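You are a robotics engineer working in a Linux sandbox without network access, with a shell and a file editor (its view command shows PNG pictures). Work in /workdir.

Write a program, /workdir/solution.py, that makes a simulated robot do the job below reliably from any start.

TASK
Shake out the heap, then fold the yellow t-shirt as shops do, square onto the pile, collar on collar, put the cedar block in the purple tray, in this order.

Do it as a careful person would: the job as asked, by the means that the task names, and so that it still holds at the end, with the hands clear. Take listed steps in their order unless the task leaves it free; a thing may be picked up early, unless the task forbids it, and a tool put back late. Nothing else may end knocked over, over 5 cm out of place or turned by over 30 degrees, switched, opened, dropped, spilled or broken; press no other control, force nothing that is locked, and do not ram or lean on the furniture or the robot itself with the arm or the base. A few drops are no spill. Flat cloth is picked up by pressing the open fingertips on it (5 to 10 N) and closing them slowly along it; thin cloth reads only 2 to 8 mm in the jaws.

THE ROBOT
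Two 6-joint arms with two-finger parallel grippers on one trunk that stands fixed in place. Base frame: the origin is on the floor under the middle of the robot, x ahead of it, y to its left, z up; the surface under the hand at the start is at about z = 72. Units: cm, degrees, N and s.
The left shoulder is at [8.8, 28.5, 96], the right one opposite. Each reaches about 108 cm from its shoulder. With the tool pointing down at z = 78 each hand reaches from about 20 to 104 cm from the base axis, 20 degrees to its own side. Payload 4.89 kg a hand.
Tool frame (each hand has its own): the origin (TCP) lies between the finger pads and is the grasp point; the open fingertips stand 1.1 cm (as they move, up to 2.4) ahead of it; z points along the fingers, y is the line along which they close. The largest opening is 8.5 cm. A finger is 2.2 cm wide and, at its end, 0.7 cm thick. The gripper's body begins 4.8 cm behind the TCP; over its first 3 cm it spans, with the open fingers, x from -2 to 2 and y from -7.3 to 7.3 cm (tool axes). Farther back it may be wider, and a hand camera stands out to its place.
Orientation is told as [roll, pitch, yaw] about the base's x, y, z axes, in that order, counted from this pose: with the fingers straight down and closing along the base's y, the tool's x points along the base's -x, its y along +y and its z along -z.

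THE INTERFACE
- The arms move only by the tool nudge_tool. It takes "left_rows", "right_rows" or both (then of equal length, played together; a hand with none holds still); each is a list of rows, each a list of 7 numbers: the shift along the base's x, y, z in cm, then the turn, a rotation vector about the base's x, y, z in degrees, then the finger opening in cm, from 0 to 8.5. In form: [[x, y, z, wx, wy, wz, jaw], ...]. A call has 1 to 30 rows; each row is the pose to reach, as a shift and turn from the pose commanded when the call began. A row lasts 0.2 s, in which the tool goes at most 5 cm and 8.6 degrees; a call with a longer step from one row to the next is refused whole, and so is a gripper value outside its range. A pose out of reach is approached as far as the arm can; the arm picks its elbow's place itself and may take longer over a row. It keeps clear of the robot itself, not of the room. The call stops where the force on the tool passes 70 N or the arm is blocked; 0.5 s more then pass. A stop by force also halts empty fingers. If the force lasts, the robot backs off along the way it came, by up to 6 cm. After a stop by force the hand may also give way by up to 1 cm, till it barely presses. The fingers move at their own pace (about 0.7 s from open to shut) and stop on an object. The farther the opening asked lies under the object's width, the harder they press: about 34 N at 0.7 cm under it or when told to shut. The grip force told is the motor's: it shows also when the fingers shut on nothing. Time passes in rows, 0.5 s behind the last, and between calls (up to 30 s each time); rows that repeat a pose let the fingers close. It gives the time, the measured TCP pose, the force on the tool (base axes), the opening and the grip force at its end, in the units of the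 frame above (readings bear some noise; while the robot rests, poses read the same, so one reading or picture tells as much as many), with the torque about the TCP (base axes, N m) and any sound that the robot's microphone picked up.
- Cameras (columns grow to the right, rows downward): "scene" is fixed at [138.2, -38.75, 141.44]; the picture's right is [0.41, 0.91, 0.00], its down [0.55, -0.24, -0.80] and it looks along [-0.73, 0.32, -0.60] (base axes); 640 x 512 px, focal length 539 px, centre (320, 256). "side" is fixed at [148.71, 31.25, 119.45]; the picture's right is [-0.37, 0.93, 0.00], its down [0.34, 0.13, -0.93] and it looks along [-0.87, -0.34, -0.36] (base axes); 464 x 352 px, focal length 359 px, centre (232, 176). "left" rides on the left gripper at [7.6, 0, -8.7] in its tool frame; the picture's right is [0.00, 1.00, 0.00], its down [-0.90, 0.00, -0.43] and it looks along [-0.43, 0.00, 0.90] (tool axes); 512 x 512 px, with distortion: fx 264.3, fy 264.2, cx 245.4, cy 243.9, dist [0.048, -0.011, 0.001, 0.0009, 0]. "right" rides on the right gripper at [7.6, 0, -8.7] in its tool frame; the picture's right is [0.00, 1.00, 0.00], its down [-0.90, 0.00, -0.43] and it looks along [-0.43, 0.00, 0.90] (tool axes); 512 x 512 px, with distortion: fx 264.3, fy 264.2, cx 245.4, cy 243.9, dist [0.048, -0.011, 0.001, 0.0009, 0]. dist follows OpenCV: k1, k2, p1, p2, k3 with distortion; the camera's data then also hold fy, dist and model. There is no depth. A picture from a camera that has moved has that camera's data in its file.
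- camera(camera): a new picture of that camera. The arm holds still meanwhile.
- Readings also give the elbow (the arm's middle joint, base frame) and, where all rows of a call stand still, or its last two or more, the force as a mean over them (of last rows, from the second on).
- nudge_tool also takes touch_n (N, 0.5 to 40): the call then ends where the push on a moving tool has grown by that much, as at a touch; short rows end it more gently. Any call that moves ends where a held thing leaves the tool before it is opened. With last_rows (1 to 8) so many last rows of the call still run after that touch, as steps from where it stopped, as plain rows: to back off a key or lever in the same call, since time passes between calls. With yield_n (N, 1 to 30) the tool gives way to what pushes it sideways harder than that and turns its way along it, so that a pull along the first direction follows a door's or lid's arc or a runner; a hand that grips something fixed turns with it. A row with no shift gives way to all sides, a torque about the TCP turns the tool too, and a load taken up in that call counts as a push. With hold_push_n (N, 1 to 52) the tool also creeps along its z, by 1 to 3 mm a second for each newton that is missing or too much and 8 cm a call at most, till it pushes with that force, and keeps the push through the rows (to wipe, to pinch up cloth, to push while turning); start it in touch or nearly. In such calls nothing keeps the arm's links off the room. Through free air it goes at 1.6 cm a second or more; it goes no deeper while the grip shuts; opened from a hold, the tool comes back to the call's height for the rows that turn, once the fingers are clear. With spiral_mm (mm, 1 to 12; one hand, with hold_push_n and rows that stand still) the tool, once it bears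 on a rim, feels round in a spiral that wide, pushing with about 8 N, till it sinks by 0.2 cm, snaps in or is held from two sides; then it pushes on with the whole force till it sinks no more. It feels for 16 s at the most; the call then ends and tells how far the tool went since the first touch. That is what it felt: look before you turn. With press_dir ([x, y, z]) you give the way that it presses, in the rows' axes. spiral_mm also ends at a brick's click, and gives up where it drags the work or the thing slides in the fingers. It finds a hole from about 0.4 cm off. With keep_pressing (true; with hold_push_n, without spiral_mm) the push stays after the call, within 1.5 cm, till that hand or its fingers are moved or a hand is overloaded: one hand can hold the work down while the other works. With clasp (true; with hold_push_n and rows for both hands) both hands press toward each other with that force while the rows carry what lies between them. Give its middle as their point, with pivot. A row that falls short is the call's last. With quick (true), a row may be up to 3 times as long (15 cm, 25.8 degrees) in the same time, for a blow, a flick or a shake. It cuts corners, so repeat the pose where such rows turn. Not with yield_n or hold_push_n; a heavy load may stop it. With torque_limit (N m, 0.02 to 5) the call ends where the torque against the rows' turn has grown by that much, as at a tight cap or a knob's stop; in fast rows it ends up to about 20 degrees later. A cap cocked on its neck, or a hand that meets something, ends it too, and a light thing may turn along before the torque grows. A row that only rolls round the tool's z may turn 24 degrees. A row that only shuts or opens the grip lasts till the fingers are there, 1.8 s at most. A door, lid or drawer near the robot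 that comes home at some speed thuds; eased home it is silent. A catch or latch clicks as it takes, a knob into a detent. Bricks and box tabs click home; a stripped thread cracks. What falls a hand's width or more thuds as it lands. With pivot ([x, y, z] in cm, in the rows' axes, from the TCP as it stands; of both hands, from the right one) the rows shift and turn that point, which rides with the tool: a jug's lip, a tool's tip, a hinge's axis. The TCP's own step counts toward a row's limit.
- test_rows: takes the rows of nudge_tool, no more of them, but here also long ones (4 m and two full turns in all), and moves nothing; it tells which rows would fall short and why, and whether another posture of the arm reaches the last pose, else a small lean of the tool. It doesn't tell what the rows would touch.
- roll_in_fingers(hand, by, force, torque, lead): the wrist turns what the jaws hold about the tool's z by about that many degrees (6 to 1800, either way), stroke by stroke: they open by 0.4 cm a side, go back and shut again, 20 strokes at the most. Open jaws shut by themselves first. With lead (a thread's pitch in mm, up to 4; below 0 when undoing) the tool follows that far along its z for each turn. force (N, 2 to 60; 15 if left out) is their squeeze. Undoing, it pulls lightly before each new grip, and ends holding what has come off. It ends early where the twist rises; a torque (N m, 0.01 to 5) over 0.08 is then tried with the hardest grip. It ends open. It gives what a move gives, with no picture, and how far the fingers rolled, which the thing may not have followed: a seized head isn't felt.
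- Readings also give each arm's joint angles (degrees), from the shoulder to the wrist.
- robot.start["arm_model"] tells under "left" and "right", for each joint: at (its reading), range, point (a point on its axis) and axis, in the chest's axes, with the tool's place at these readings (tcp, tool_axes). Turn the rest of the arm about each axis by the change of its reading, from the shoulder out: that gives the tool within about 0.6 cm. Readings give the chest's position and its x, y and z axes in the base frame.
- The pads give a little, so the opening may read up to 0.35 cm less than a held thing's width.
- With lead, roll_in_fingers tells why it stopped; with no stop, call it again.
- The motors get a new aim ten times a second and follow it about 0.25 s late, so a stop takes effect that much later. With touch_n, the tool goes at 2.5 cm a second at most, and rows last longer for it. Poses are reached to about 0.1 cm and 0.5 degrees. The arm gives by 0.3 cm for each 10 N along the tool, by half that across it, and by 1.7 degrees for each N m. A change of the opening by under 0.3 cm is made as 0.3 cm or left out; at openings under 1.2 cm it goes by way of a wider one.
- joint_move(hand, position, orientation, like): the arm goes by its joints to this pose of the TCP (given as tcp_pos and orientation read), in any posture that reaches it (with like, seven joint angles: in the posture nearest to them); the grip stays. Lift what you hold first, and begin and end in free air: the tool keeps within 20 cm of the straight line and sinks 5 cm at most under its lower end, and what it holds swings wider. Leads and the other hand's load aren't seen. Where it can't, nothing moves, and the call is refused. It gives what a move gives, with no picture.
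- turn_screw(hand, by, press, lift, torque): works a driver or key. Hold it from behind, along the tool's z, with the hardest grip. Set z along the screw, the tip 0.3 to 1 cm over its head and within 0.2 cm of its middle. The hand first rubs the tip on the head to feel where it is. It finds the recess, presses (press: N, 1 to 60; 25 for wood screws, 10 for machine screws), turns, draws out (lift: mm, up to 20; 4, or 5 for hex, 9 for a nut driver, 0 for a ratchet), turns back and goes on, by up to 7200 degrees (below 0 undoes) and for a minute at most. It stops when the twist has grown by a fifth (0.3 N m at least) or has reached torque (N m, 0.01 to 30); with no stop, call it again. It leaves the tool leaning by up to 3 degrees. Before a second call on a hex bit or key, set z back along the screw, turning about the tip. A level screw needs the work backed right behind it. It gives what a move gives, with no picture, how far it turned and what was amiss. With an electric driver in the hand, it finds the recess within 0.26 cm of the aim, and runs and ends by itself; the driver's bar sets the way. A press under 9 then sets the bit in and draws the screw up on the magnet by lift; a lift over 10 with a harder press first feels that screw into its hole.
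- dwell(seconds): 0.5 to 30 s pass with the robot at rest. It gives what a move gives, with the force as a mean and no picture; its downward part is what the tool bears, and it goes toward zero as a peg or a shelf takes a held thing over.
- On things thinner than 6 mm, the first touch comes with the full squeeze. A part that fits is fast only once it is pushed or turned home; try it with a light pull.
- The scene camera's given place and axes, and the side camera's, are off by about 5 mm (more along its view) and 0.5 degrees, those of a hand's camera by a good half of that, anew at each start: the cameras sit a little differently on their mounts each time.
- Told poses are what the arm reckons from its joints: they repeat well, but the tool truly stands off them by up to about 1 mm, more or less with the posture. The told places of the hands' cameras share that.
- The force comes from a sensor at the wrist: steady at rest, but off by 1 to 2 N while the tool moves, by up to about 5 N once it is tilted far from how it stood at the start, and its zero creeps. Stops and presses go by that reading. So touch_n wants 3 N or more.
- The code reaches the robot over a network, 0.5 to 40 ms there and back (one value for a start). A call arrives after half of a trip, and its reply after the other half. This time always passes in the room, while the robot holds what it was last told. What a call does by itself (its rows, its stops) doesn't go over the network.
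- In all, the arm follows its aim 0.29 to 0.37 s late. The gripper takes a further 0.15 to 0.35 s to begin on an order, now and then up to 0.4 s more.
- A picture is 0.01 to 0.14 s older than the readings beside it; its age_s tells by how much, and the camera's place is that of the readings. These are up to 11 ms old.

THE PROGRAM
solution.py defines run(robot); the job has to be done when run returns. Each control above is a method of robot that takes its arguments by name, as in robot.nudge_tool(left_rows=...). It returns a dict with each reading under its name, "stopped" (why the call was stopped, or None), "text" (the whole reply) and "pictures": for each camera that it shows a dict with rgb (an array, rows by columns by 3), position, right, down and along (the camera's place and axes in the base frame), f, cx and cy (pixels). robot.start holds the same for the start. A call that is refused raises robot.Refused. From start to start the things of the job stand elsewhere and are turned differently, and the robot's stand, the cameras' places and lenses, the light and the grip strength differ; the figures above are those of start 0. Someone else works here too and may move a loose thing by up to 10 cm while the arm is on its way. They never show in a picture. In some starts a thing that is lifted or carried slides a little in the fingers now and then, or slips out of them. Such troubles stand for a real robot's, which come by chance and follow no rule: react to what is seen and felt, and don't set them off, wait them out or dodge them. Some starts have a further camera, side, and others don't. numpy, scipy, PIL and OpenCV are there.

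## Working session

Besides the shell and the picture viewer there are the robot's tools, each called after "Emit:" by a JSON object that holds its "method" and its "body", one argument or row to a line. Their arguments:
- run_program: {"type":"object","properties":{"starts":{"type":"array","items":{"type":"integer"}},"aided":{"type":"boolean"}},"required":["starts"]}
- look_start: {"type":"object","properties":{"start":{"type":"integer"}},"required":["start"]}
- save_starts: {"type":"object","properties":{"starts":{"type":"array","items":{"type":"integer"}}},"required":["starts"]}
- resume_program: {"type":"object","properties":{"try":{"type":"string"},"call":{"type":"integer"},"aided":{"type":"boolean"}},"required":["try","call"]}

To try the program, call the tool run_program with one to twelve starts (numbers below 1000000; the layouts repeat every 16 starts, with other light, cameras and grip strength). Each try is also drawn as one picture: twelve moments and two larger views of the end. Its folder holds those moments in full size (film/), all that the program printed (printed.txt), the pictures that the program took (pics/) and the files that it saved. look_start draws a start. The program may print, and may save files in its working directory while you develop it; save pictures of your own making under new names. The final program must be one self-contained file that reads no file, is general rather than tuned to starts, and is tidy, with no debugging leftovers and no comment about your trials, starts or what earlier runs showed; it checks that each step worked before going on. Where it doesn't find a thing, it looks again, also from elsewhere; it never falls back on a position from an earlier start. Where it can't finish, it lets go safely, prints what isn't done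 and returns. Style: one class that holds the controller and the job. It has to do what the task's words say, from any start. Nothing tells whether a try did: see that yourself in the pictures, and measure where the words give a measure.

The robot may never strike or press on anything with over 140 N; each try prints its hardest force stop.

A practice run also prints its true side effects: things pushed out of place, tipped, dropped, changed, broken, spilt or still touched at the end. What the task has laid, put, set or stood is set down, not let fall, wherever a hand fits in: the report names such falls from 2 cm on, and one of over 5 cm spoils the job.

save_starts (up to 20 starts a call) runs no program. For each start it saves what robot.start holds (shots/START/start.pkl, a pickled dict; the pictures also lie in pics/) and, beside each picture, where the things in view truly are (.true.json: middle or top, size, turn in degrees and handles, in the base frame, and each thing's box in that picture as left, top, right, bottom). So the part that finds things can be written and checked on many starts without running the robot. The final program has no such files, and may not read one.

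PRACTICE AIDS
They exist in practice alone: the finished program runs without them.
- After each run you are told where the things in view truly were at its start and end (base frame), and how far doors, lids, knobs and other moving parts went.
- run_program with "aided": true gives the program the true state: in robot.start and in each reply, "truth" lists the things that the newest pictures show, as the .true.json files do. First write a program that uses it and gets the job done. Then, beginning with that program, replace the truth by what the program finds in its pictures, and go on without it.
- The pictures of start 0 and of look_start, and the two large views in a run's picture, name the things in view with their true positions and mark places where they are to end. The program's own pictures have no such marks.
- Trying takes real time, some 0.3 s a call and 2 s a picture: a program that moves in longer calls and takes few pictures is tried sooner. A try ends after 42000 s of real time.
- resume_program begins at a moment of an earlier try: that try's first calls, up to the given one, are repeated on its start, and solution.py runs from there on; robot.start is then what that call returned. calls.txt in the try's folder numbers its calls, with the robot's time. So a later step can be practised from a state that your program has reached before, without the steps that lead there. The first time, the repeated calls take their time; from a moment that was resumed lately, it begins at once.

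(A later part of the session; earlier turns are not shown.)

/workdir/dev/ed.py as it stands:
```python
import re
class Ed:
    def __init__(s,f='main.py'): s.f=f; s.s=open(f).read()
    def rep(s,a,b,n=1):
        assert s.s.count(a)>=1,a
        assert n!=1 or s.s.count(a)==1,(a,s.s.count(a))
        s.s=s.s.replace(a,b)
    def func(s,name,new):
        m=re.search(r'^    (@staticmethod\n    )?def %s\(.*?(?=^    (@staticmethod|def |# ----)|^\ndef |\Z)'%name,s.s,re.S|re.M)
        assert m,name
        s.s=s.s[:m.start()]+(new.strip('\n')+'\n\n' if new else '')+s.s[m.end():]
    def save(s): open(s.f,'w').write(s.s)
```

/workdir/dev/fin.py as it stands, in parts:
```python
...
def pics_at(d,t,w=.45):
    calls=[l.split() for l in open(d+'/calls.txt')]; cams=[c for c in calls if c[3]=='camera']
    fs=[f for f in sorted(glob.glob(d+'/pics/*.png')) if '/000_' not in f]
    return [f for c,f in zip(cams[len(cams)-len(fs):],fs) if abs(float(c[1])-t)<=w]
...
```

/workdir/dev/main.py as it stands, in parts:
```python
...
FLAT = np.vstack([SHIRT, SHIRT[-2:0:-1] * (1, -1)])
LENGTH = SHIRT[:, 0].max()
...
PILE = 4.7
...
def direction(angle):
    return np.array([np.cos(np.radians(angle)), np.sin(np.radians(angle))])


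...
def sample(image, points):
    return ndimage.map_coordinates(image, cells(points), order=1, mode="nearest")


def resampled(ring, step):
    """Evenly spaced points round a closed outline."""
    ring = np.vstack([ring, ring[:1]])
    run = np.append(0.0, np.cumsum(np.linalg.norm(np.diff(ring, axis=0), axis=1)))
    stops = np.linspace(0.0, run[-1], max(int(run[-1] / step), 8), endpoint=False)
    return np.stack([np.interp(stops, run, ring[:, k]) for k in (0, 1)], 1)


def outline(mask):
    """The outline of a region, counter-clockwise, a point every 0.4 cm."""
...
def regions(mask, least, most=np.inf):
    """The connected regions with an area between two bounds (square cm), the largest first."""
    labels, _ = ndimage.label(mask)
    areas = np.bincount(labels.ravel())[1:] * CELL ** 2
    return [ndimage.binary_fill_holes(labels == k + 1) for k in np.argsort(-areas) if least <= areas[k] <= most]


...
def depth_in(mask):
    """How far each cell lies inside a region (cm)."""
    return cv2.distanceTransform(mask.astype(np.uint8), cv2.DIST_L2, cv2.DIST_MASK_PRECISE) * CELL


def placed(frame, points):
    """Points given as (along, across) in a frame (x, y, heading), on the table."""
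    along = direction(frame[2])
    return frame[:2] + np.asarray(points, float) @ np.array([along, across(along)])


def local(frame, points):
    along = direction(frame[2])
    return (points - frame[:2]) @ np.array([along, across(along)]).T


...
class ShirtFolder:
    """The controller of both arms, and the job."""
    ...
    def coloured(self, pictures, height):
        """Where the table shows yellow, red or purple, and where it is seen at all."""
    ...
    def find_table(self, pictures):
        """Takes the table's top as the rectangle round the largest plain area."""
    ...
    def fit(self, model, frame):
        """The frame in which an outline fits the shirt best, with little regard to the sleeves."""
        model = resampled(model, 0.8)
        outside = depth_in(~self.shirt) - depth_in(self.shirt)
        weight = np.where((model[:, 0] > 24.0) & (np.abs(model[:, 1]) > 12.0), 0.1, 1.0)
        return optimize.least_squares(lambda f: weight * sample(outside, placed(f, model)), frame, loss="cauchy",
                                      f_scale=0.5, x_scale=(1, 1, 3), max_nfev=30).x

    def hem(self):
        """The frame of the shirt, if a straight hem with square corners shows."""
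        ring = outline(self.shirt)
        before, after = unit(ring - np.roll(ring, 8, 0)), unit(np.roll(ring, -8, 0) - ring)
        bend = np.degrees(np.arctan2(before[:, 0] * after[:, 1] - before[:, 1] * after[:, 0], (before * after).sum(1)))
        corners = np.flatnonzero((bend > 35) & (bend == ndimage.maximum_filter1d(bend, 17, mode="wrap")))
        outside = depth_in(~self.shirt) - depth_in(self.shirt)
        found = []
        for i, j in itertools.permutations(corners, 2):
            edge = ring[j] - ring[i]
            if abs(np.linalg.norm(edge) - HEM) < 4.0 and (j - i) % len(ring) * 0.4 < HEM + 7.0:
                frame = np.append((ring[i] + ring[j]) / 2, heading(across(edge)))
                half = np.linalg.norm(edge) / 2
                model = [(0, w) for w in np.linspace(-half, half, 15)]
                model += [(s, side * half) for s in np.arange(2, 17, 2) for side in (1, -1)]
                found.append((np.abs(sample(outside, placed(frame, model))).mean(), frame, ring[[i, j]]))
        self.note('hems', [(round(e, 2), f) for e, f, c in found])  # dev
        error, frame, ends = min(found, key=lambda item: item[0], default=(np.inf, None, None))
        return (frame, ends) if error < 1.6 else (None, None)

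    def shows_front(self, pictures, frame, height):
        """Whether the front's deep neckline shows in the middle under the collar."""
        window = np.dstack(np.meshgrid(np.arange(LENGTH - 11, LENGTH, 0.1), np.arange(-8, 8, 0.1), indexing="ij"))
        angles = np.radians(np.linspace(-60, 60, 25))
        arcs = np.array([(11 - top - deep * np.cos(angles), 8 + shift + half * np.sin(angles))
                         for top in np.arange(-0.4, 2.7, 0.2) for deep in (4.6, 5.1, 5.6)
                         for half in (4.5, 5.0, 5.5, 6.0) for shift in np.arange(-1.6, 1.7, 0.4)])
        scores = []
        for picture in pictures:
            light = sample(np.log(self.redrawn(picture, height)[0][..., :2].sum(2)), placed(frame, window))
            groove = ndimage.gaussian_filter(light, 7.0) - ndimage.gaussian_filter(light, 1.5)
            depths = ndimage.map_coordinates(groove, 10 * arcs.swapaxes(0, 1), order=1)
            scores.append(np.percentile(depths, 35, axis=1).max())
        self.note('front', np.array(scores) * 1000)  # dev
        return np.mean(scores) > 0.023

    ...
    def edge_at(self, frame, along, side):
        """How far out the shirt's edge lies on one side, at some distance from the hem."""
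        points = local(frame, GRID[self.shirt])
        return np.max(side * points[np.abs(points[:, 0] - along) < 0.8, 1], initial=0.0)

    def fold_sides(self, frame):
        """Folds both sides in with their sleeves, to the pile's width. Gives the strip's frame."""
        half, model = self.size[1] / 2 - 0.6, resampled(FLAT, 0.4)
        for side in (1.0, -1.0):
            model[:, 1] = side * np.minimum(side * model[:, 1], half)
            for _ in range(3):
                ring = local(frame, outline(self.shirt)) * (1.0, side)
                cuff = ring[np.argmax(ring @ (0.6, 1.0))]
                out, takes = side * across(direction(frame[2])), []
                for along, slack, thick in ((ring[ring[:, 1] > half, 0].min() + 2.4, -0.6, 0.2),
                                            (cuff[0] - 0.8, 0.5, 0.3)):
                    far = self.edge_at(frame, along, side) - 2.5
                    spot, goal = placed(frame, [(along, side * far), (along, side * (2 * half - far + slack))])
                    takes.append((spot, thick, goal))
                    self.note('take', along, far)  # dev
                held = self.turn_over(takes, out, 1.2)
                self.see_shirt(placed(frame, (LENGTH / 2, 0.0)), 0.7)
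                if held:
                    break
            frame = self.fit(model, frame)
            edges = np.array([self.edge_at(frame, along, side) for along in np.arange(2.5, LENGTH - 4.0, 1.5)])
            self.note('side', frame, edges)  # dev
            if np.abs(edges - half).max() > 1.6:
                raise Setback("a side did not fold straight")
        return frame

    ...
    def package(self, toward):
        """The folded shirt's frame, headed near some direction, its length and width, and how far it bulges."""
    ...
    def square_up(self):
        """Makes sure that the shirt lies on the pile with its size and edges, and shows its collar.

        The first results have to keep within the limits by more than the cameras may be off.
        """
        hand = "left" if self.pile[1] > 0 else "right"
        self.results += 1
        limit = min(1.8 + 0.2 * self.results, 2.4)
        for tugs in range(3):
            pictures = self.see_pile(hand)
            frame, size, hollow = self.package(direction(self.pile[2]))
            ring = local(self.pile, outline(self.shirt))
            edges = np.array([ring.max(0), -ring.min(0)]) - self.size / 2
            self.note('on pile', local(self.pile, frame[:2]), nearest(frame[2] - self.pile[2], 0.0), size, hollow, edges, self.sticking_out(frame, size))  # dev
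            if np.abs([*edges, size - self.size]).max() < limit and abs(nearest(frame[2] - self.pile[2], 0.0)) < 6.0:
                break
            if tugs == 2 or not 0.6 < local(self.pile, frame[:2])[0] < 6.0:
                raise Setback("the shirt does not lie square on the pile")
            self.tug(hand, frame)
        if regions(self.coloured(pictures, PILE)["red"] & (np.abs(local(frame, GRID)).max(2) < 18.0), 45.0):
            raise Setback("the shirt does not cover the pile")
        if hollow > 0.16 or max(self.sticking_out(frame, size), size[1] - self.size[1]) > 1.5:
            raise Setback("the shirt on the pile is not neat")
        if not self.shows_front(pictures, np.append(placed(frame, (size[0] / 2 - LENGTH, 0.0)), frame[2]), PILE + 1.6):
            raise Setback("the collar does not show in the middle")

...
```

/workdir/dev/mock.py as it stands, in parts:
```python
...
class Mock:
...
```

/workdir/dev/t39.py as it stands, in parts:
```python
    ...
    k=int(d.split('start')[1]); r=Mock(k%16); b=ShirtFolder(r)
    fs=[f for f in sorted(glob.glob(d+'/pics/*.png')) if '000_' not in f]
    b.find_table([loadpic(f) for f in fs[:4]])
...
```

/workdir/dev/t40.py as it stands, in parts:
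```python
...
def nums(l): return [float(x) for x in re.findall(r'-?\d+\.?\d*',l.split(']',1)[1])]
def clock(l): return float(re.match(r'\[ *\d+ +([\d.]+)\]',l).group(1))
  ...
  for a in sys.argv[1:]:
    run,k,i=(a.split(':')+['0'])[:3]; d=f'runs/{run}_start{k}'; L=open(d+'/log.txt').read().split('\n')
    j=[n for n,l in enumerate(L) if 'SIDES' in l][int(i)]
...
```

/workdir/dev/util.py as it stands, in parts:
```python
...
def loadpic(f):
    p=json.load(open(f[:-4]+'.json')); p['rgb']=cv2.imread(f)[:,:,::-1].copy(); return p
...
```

View /workdir/dev/o.png

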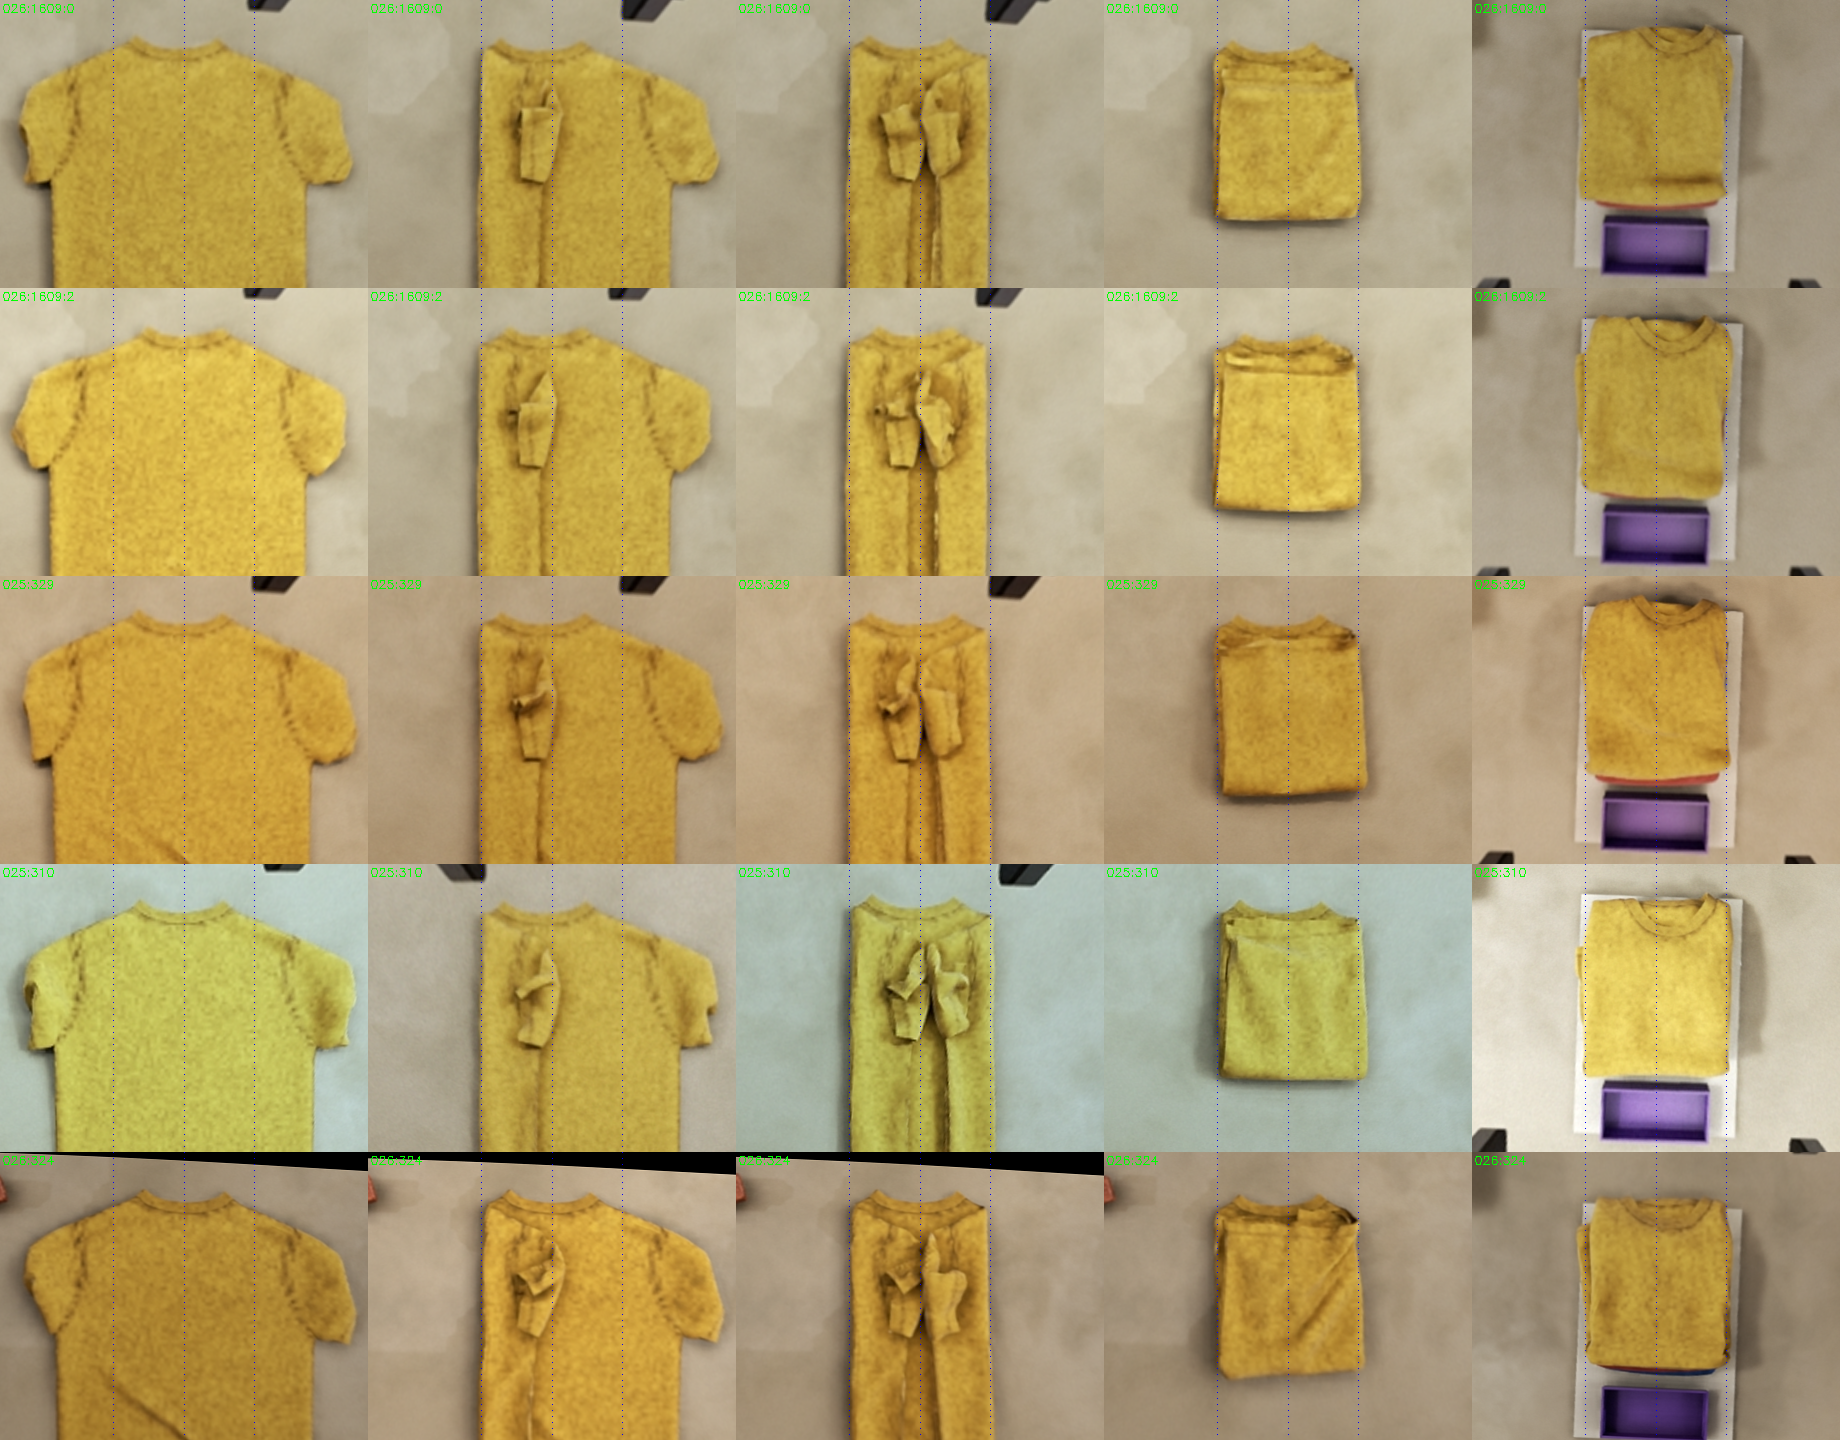

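```bash
cd /workdir && cat > dev/t41.py <<'EOF'
import sys; sys.path.insert(0,'/workdir/dev')
from t40 import *
NECK=resampled(FLAT,.3); NECK=NECK[(NECK[:,0]>38)&(np.abs(NECK[:,1])<6.6)]
def collar(b,frame):
    outside = depth_in(~b.shirt) - depth_in(b.shirt)
    S=np.array([(a,w) for a in np.arange(-2.5,2.5,.1) for w in np.arange(-3,3,.1)])
    e=np.abs(sample(outside,placed(frame,NECK[None]+S[:,None]))).mean(1)
    return S[e.argmin()],e.min()
rows=[]; store={}
for d in sorted(glob.glob('runs/%s_start*'%sys.argv[1])):
    k=int(d.split('start')[1]); r=Mock(k%16); b=ShirtFolder(r)
    fs=[f for f in sorted(glob.glob(d+'/pics/*.png')) if '000_' not in f]
    b.find_table([loadpic(f) for f in fs[:4]]); L=open(d+'/log.txt').read().split('\n')
    for j in [n for n,l in enumerate(L) if 'SIDES' in l]:
        fl=[l for l in L[:j] if '] flat ' in l][-1]; s=[l for l in L[:j] if '] side ' in l][-2:]; f=np.array(nums(fl)[:3]); tk=np.array([nums(l) for l in L[:j] if '] take ' in l][-4:])
        row=[]; ms=[]
        for l,h in ((fl,.4),(s[0],.7),(s[1],.7)):
            p=[loadpic(x) for x in pics_at(d,clock(l)) if 'left' in x or 'right' in x]
            b.shirt=regions(b.coloured(p,h)['yellow'],120.)[0]; c,e=collar(b,f); ms.append(np.packbits(b.shirt))
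            row+=[c[1],b.edge_at(f,4,1),b.edge_at(f,4,-1),b.edge_at(f,20,1),b.edge_at(f,20,-1),b.edge_at(f,37,1),b.edge_at(f,37,-1)]
        row=np.array(row); rows.append(np.r_[row,tk[:,1]]); store[d,j]=(f,ms)
        print('%5d'%k,'A' if abs(f[2])<90 else 'B',*['%5.1f'%x+(' |' if i%7==6 else '') for i,x in enumerate(rows[-1])],' off %.1f'%(row[14]-(row[19]-row[20])/2))
rows=np.array(rows)
for fn in (np.mean,np.std): print(' '*7,*['%5.1f'%x+(' |' if i%7==6 else '') for i,x in enumerate(fn(rows,0))])
pickle.dump(store,open('dev/folds.pkl','wb'))
EOF
python dev/t41.py '02[56]'
```

```text
 1604 B   0.8  16.1  15.6  16.4  15.9  19.2  18.6 |   1.2   9.6  14.9   9.6  15.1   8.9  18.1 |   0.7   8.9   8.1   9.2   8.4   8.7   8.6 |  13.8  16.9  13.4  16.4  off 0.6
 1604 B   0.2  15.7  15.8  15.9  15.9  17.9  18.9 |   0.5   8.9  15.3  10.1  15.4  10.1  18.1 |   0.0   8.7   8.8   9.6   8.6   9.9   7.4 |  13.1  18.4  13.1  18.0  off -1.3
  304 A  -0.2  15.6  15.4  15.7  15.8  18.9  17.9 |   0.5   9.5  15.2   9.7  15.6   9.4  17.4 |   1.0   9.1   8.5   9.7   8.6   9.4   7.9 |  12.9  16.7  13.1  18.1  off 0.3
  305 B   0.1  16.5  15.7  16.5  16.2  19.5  18.3 |   0.5   9.5  14.7  10.3  15.5  10.0  17.3 |   0.6   9.0   8.5  10.0   7.7  10.0   6.8 |  14.0  17.7  12.9  18.0  off -1.0
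  306 A   0.1  16.2  15.8  16.1  16.0  19.2  18.6 |   0.5   8.7  15.1   9.3  15.5   9.4  18.1 |   0.7   8.2   8.9   9.1   8.7   9.4   7.9 |  13.4  16.9  13.1  17.7  off -0.0
  306 A  -0.7  16.4  15.4  16.2  15.9  17.9  18.1 |  -0.5   9.2  15.2   9.4  15.6   9.2  17.9 |  -1.3   8.7   8.4   9.2   8.6   8.7   9.4 |  13.7  20.0  13.1  19.2  off -0.9
  307 B  -0.4  15.8  15.9  15.7  16.5  18.6  17.4 |   0.1   9.1  15.4   9.5  15.8   9.1  17.2 |  -0.3   8.8   8.7   9.0   8.5   8.8   8.2 |  13.4  16.7  13.2  16.0  off -0.6
  309 A   0.9  16.4  15.6  16.4  15.9  19.3  18.7 |   1.2   9.4  15.1   9.6  15.4   9.5  18.2 |   1.7   9.2   8.4   9.6   8.2   9.6   7.2 |  13.8  17.7  13.1  17.2  off 0.5
  310 A   0.6  16.2  15.8  16.2  16.0  19.0  18.5 |   1.0   8.7  15.3   9.0  15.5   8.5  17.7 |   1.8   8.2   9.1   8.7   9.0   9.0   8.2 |  13.4  17.2  12.7  17.6  off 1.4
  311 A   0.3  15.6  15.7  15.9  15.7  19.6  18.2 |   0.5   9.8  15.4   9.9  15.7   9.1  17.9 |   1.8   9.4   8.4   9.9   8.2   9.9   7.2 |  12.6  17.1  13.5  18.1  off 0.5
  313 A   1.1  16.5  15.8  16.4  15.8  19.2  18.6 |   1.4   9.2  14.8   9.7  15.3   9.4  18.1 |   1.9   8.7   8.6   9.2   8.6   9.7   7.6 |  14.0  18.2  12.9  17.1  off 0.9
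  316 A  -1.8  16.6  15.7  16.0  16.4  18.9  18.8 |  -0.6   9.3  15.1   9.5  16.2   9.1  18.3 |  -0.6   8.9   8.8   9.3   9.2   9.3   8.8 |  14.0  16.4  13.2  17.9  off -0.9
  317 B   0.7  15.8  15.7  15.8  16.0  19.0  18.2 |   1.0   9.6  14.9   9.8  15.5   9.5  17.7 |   1.4   9.1   8.4   9.3   8.5   9.5   7.5 |  13.3  17.4  12.9  16.6  off 0.4
  329 A  -0.4  15.9  15.9  16.3  15.9  19.0  18.3 |   0.4   9.1  15.4   9.0  15.7   9.0  18.3 |   0.7   8.7   8.7   8.8   8.9   9.0   8.5 |  13.0  16.9  13.3  17.5  off 0.5
 1601 B  -0.4  16.8  15.5  16.1  16.2  19.1  18.9 |   0.0   8.8  15.2   9.3  15.7   9.1  18.6 |  -0.4   8.3   9.0   9.1   8.9   8.9   8.6 |  13.8  16.6  13.0  17.2  off -0.5
 1601 B  -0.4  16.2  15.7  16.4  15.9  18.7  18.4 |   0.0   9.7  15.2   9.7  15.4   9.1  18.2 |  -0.1   8.7   8.0   8.9   9.1   8.9   8.9 |  13.7  16.2  13.2  17.4  off -0.1
 1603 B   0.6  15.6  15.6  16.0  15.8  19.5  18.3 |   1.0   9.4  15.4   9.4  15.6   9.2  18.0 |   1.2   9.1   8.4   9.2   8.3   9.0   7.5 |  12.6  17.3  13.4  16.8  off 0.5
 1603 B  -0.3  15.6  16.1  15.9  15.6  17.6  16.9 |   0.5   9.3  15.2   9.6  15.1   8.6  16.4 |  -0.1   8.8   8.2   9.1   9.1   8.4   8.9 |  12.6  16.1  13.9  14.5  off 0.2
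 1605 A   0.4  16.5  15.8  16.7  15.9  20.0  18.5 |   1.1   9.0  15.0   9.2  15.4   8.8  18.0 |   1.3   8.5   9.0   9.1   8.9   9.0   8.5 |  13.8  18.1  13.2  16.6  off 1.0
 1605 A   0.9  16.3  16.0  16.6  15.9  20.1  18.4 |   1.4   8.6  15.2   9.1  15.2   8.6  17.9 |   1.4   8.1   8.9   8.6   8.9   8.6   8.9 |  13.6  18.3  13.2  16.1  off 1.5
 1609 A   0.5  15.9  15.9  16.4  16.0  19.2  18.3 |   1.7   9.0  15.4   9.4  15.5   8.9  17.8 |   1.9   8.7   9.1   9.1   8.7   8.9   8.1 |  13.3  17.3  13.0  17.3  off 1.5
 1609 A   0.0  15.6  16.2  16.6  15.8  18.3  18.5 |   0.1   9.2  16.2   9.3  15.8   8.6  18.3 |   0.4   8.7   9.6   9.0   9.3   8.6   8.8 |  12.6  16.8  13.7  17.3  off 0.5
 1609 A   0.1  16.7  15.6  16.7  15.9  18.8  17.7 |   0.4   9.2  15.1   9.4  15.4   8.8  17.5 |   0.0   8.5   8.8   8.9   9.1   8.5   8.8 |  14.0  16.9  13.4  17.5  off 0.1
 1609 A   0.2  15.6  16.2  15.9  15.6  19.5  16.8 |   0.5   9.3  15.7   9.5  15.4   9.5  16.8 |   1.3   8.8   9.2   9.7   9.1  10.2   7.8 |  12.9  17.4  13.5  17.1  off 0.1
 1612 A   0.4  16.6  15.9  16.4  15.9  19.1  18.4 |   0.7   9.3  15.2   9.3  15.4   8.9  17.6 |   0.0   8.6   8.7   8.9   8.9   8.4   8.9 |  14.1  17.4  13.1  17.3  off 0.2
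 1612 A  -1.4  16.1  15.9  16.3  15.7  17.7  17.8 |  -1.1   9.1  15.1   9.0  15.2   8.9  16.8 |  -1.7   8.6   8.6   8.8   8.7   8.7   8.6 |  13.8  16.4  12.7  16.4  off -1.7
 1614 B   0.9  15.5  16.0  16.0  15.8  18.2  18.5 |   1.5   9.0  15.5   9.3  15.3   9.3  17.8 |   1.6   8.5   8.0   9.0   7.8   9.2   7.5 |  13.0  16.4  13.3  16.9  off 0.7
 1614 B  -1.4  15.0  15.2  15.8  15.9  16.4  16.2 |  -1.0   8.8  15.0   9.3  15.7   9.7  16.2 |  -1.3   8.6   8.5   9.1   8.7   8.9   7.9 |  12.8  20.0  12.0  16.4  off -1.8
  320 A  -0.2  15.8  15.7  15.9  16.1  18.7  18.0 |   0.4   9.8  15.2  10.1  15.6   9.7  17.5 |   0.3   9.6   8.4   9.9   8.1   9.5   7.5 |  13.1  17.5  13.4  17.7  off -0.7
  322 A   0.2  15.8  15.7  15.9  16.2  18.6  18.6 |   0.8   9.3  14.7   9.4  15.4   9.2  17.9 |   1.2   8.8   8.2   9.1   7.9   9.4   7.4 |  13.5  16.8  13.0  17.8  off 0.2
  324 B   0.0  15.6  15.9  16.0  16.1  19.1  17.7 |   0.3   9.1  15.4   9.5  15.8   8.9  17.4 |   0.5   8.6   8.7   9.0   8.5   8.9   7.7 |  13.2  17.5  13.4  17.0  off -0.1
  328 A   0.5  15.6  16.2  16.0  16.0  18.3  19.2 |   1.1   8.8  15.9   9.2  15.8   8.6  19.2 |   1.1   8.3   9.4   8.7   9.3   8.3   8.7 |  12.9  17.2  13.4  17.3  off 1.3
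  331 B   1.0  15.9  15.6  16.3  16.0  18.9  19.1 |   1.6   9.2  15.1   9.5  15.5   9.1  18.6 |   2.3   8.9   8.6   9.5   8.2   9.6   7.6 |  13.2  16.9  13.0  18.5  off 1.3
  335 B  -1.5  15.8  15.6  15.8  16.6  17.4  18.4 |  -0.8   9.3  15.3   9.5  16.1   8.9  18.1 |  -1.3   9.0   8.6   9.0   9.4   8.4   9.4 |  13.5  15.0  12.9  17.2  off -0.8
          0.0  16.0  15.8  16.1  16.0  18.8  18.2 |   0.5   9.2  15.2   9.5  15.5   9.1  17.8 |   0.6   8.7   8.7   9.2   8.7   9.1   8.2 |  13.4  17.2  13.2  17.2
          0.7   0.4   0.2   0.3   0.2   0.8   0.6 |   0.7   0.3   0.3   0.3   0.2   0.4   0.6 |   1.0   0.3   0.4   0.4   0.4   0.5   0.7 |   0.5   1.0   0.3   0.8
```

```bash
cd /workdir/dev && cat > e50.py <<'EOF'
from ed import Ed
e=Ed()
e.rep('''    def hem(self):''','''    def through_collar(self, frame):
        """The frame, turned about the middle of the hem until it points at the middle of the collar."""
        neck = np.array([point for point in resampled(FLAT, 0.3) if point[0] > 38.0 and abs(point[1]) < 6.6])
        shifts = np.array(list(itertools.product(np.linspace(-1.8, 1.8, 37), repeat=2)))
        errors = np.abs(sample(beyond(self.shirt), placed(frame, neck + shifts[:, None]))).mean(1)
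        return frame + (0.0, 0.0, np.degrees(shifts[np.argmin(errors), 1] / LENGTH))

    def hem(self):''')
e.rep('''def placed(''','''def beyond(mask):
    """How far each cell lies outside a region (cm); below 0 inside it."""
    return depth_in(~mask) - depth_in(mask)


def placed(''')
e.rep("outside = depth_in(~self.shirt) - depth_in(self.shirt)","outside = beyond(self.shirt)",2)
e.rep('''            for _ in range(3):
                ring = local(frame, outline(self.shirt)) * (1.0, side)
''','''            for _ in range(3):
                frame = self.through_collar(frame)
                ring = local(frame, outline(self.shirt)) * (1.0, side)
''')
e.rep("np.arange(-1.6, 1.7, 0.4)","np.arange(-2.0, 2.1, 0.4)")
e.rep('''        if not self.shows_front(pictures, np.append(placed(frame, (size[0] / 2 - LENGTH, 0.0)), frame[2]), PILE + 1.6):
''','''        unfolded = np.append(placed(frame, (size[0] / 2 + 0.8 - LENGTH, 0.0)), frame[2])
        if not self.shows_front(pictures, unfolded, PILE + 1.6):
''')
e.save()
EOF
python e50.py; cd ..; cat > dev/t42.py <<'EOF'
import sys; sys.path.insert(0,'/workdir/dev')
from t40 import *
T,P=[],[]
for d in sorted(glob.glob('runs/%s_start*'%sys.argv[1])):
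    k=int(d.split('start')[1]); r=Mock(k%16); b=ShirtFolder(r); S=[]; b.note=lambda *a:S.append(a[1].mean()) if a[0]=='front' else None
    fs=[f for f in sorted(glob.glob(d+'/pics/*.png')) if '000_' not in f]
    b.find_table([loadpic(f) for f in fs[:4]]); L=open(d+'/log.txt').read().split('\n')
    b.pile=np.array(nums([l for l in L if '] pile' in l][-1])[:3])
    for l,m in zip(L,L[1:]):
        if '] flat ' in l and '] front' in m:
            b.shows_front([loadpic(x) for x in pics_at(d,clock(l)) if 'left' in x or 'right' in x],np.array(nums(l)[:3]),.4); T.append(round(S[-1]))
        if '] on pile' in l:
            p=[loadpic(pics_at(d,clock(l))[0])]
            b.shirt=regions(b.coloured(p, PILE + 1.2)["yellow"], 120.0)[0]
            frame,size,_=b.package(direction(b.pile[2])); b.shows_front(p,np.append(placed(frame, (size[0] / 2+.8 - LENGTH, 0.0)), frame[2]),PILE+1.6); P.append(round(S[-1]))
print(sorted(T)); print(sorted(P))
EOF
python dev/t42.py '02[56]'
```

```text
[3, 4, 4, 4, 4, 4, 4, 4, 4, 4, 4, 5, 5, 5, 5, 5, 5, 5, 5, 5, 5, 5, 6, 6, 6, 6, 6, 6, 6, 6, 6, 6, 6, 7, 7, 7, 7, 7, 7, 7, 7, 7, 7, 7, 7, 7, 7, 8, 8, 8, 8, 8, 8, 8, 8, 8, 8, 8, 9, 9, 9, 9, 9, 9, 9, 10, 10, 11, 11, 18, 53, 54, 58, 59, 61, 61, 62, 62, 63, 63, 63, 64, 65, 75, 75, 79]
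[12, 39, 42, 42, 46, 46, 47, 47, 49, 50, 51, 51, 54, 54, 54, 56, 56, 57, 58, 59, 59, 59, 59, 59, 60, 61, 62, 63, 63, 66, 67, 68, 70, 71, 74, 75, 76, 77, 82, 99, 102]
```

```bash
cd /workdir; ls; ls dev | head -100; cat dev/build.sh; cat dev/r5.py; awk 'length>120 && !/# dev/' dev/main.py; wc -l dev/main.py
```

```text
dev
pics
runs
shots
solution.py
start0
base.py
br.sh
br6.sh
build.sh
core.py
crop.py
dev.py
e1.py
e10.py
e11.py
e12.py
e13.py
e14.py
e15.py
e16.py
e17.py
e2.py
e3.py
e4.py
e40.py
e41.py
e42.py
e43.py
e44.py
e45.py
e46.py
e47.py
e48.py
e49.py
e5.py
e50.py
e6.py
e7.py
e8.py
e9.py
ed.py
fin.py
folds.pkl
layouts.py
m0.png
m1.png
m2.png
m3.png
main.py
main_011.py
main_012.py
main_013.py
main_014.py
main_015.py
main_019.py
main_024.py
main_025.py
mock.py
o.png
r1.py
r2.py
r4.py
r5.py
r6.py
r7.py
res.sh
seq.sh
show.py
snaps.py
t1.py
t10.py
t11.py
t12.py
t13.py
t14.py
t15.py
t16.py
t17.py
t18.py
t19.py
t2.py
t20.py
t21.py
t22.py
t23.py
t24.py
t3.py
t30.py
t31.py
t32.py
t33.py
t34.py
t35.py
t36.py
t37.py
t38.py
t39.py
t4.py
t40.py
t41.py
t42.py
t5.out
t5.py
t5a.out
t5b.out
cd /workdir; cat dev/main.py dev/dev.py dev/$1.py > solution.py; python -m py_compile solution.py && rm -rf __pycache__; python -m pyflakes solution.py 2>/dev/null
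def run(robot):
    import traceback, os
    b = ShirtFolder(robot); n = int(os.getcwd().split('start')[-1])
    def once(name, after=True, skip=0):
        real, left = getattr(b, name), [skip]
        def wrapped(*a, **k):
            left[0] -= 1
            if left[0] != -1: return real(*a, **k)
            if after: real(*a, **k)
            raise Setback('injected at ' + name)
        setattr(b, name, wrapped)
    fault = {1: ('square_up',), 2: ('fold_hem',), 3: ('shake', True, 1)}.get(n // 1600)
    if fault: once(*fault); b.note('FAULT', fault)
    try: b.run()
    except Exception: b.note(traceback.format_exc())
    b.note('END')
1225 dev/main.py
```

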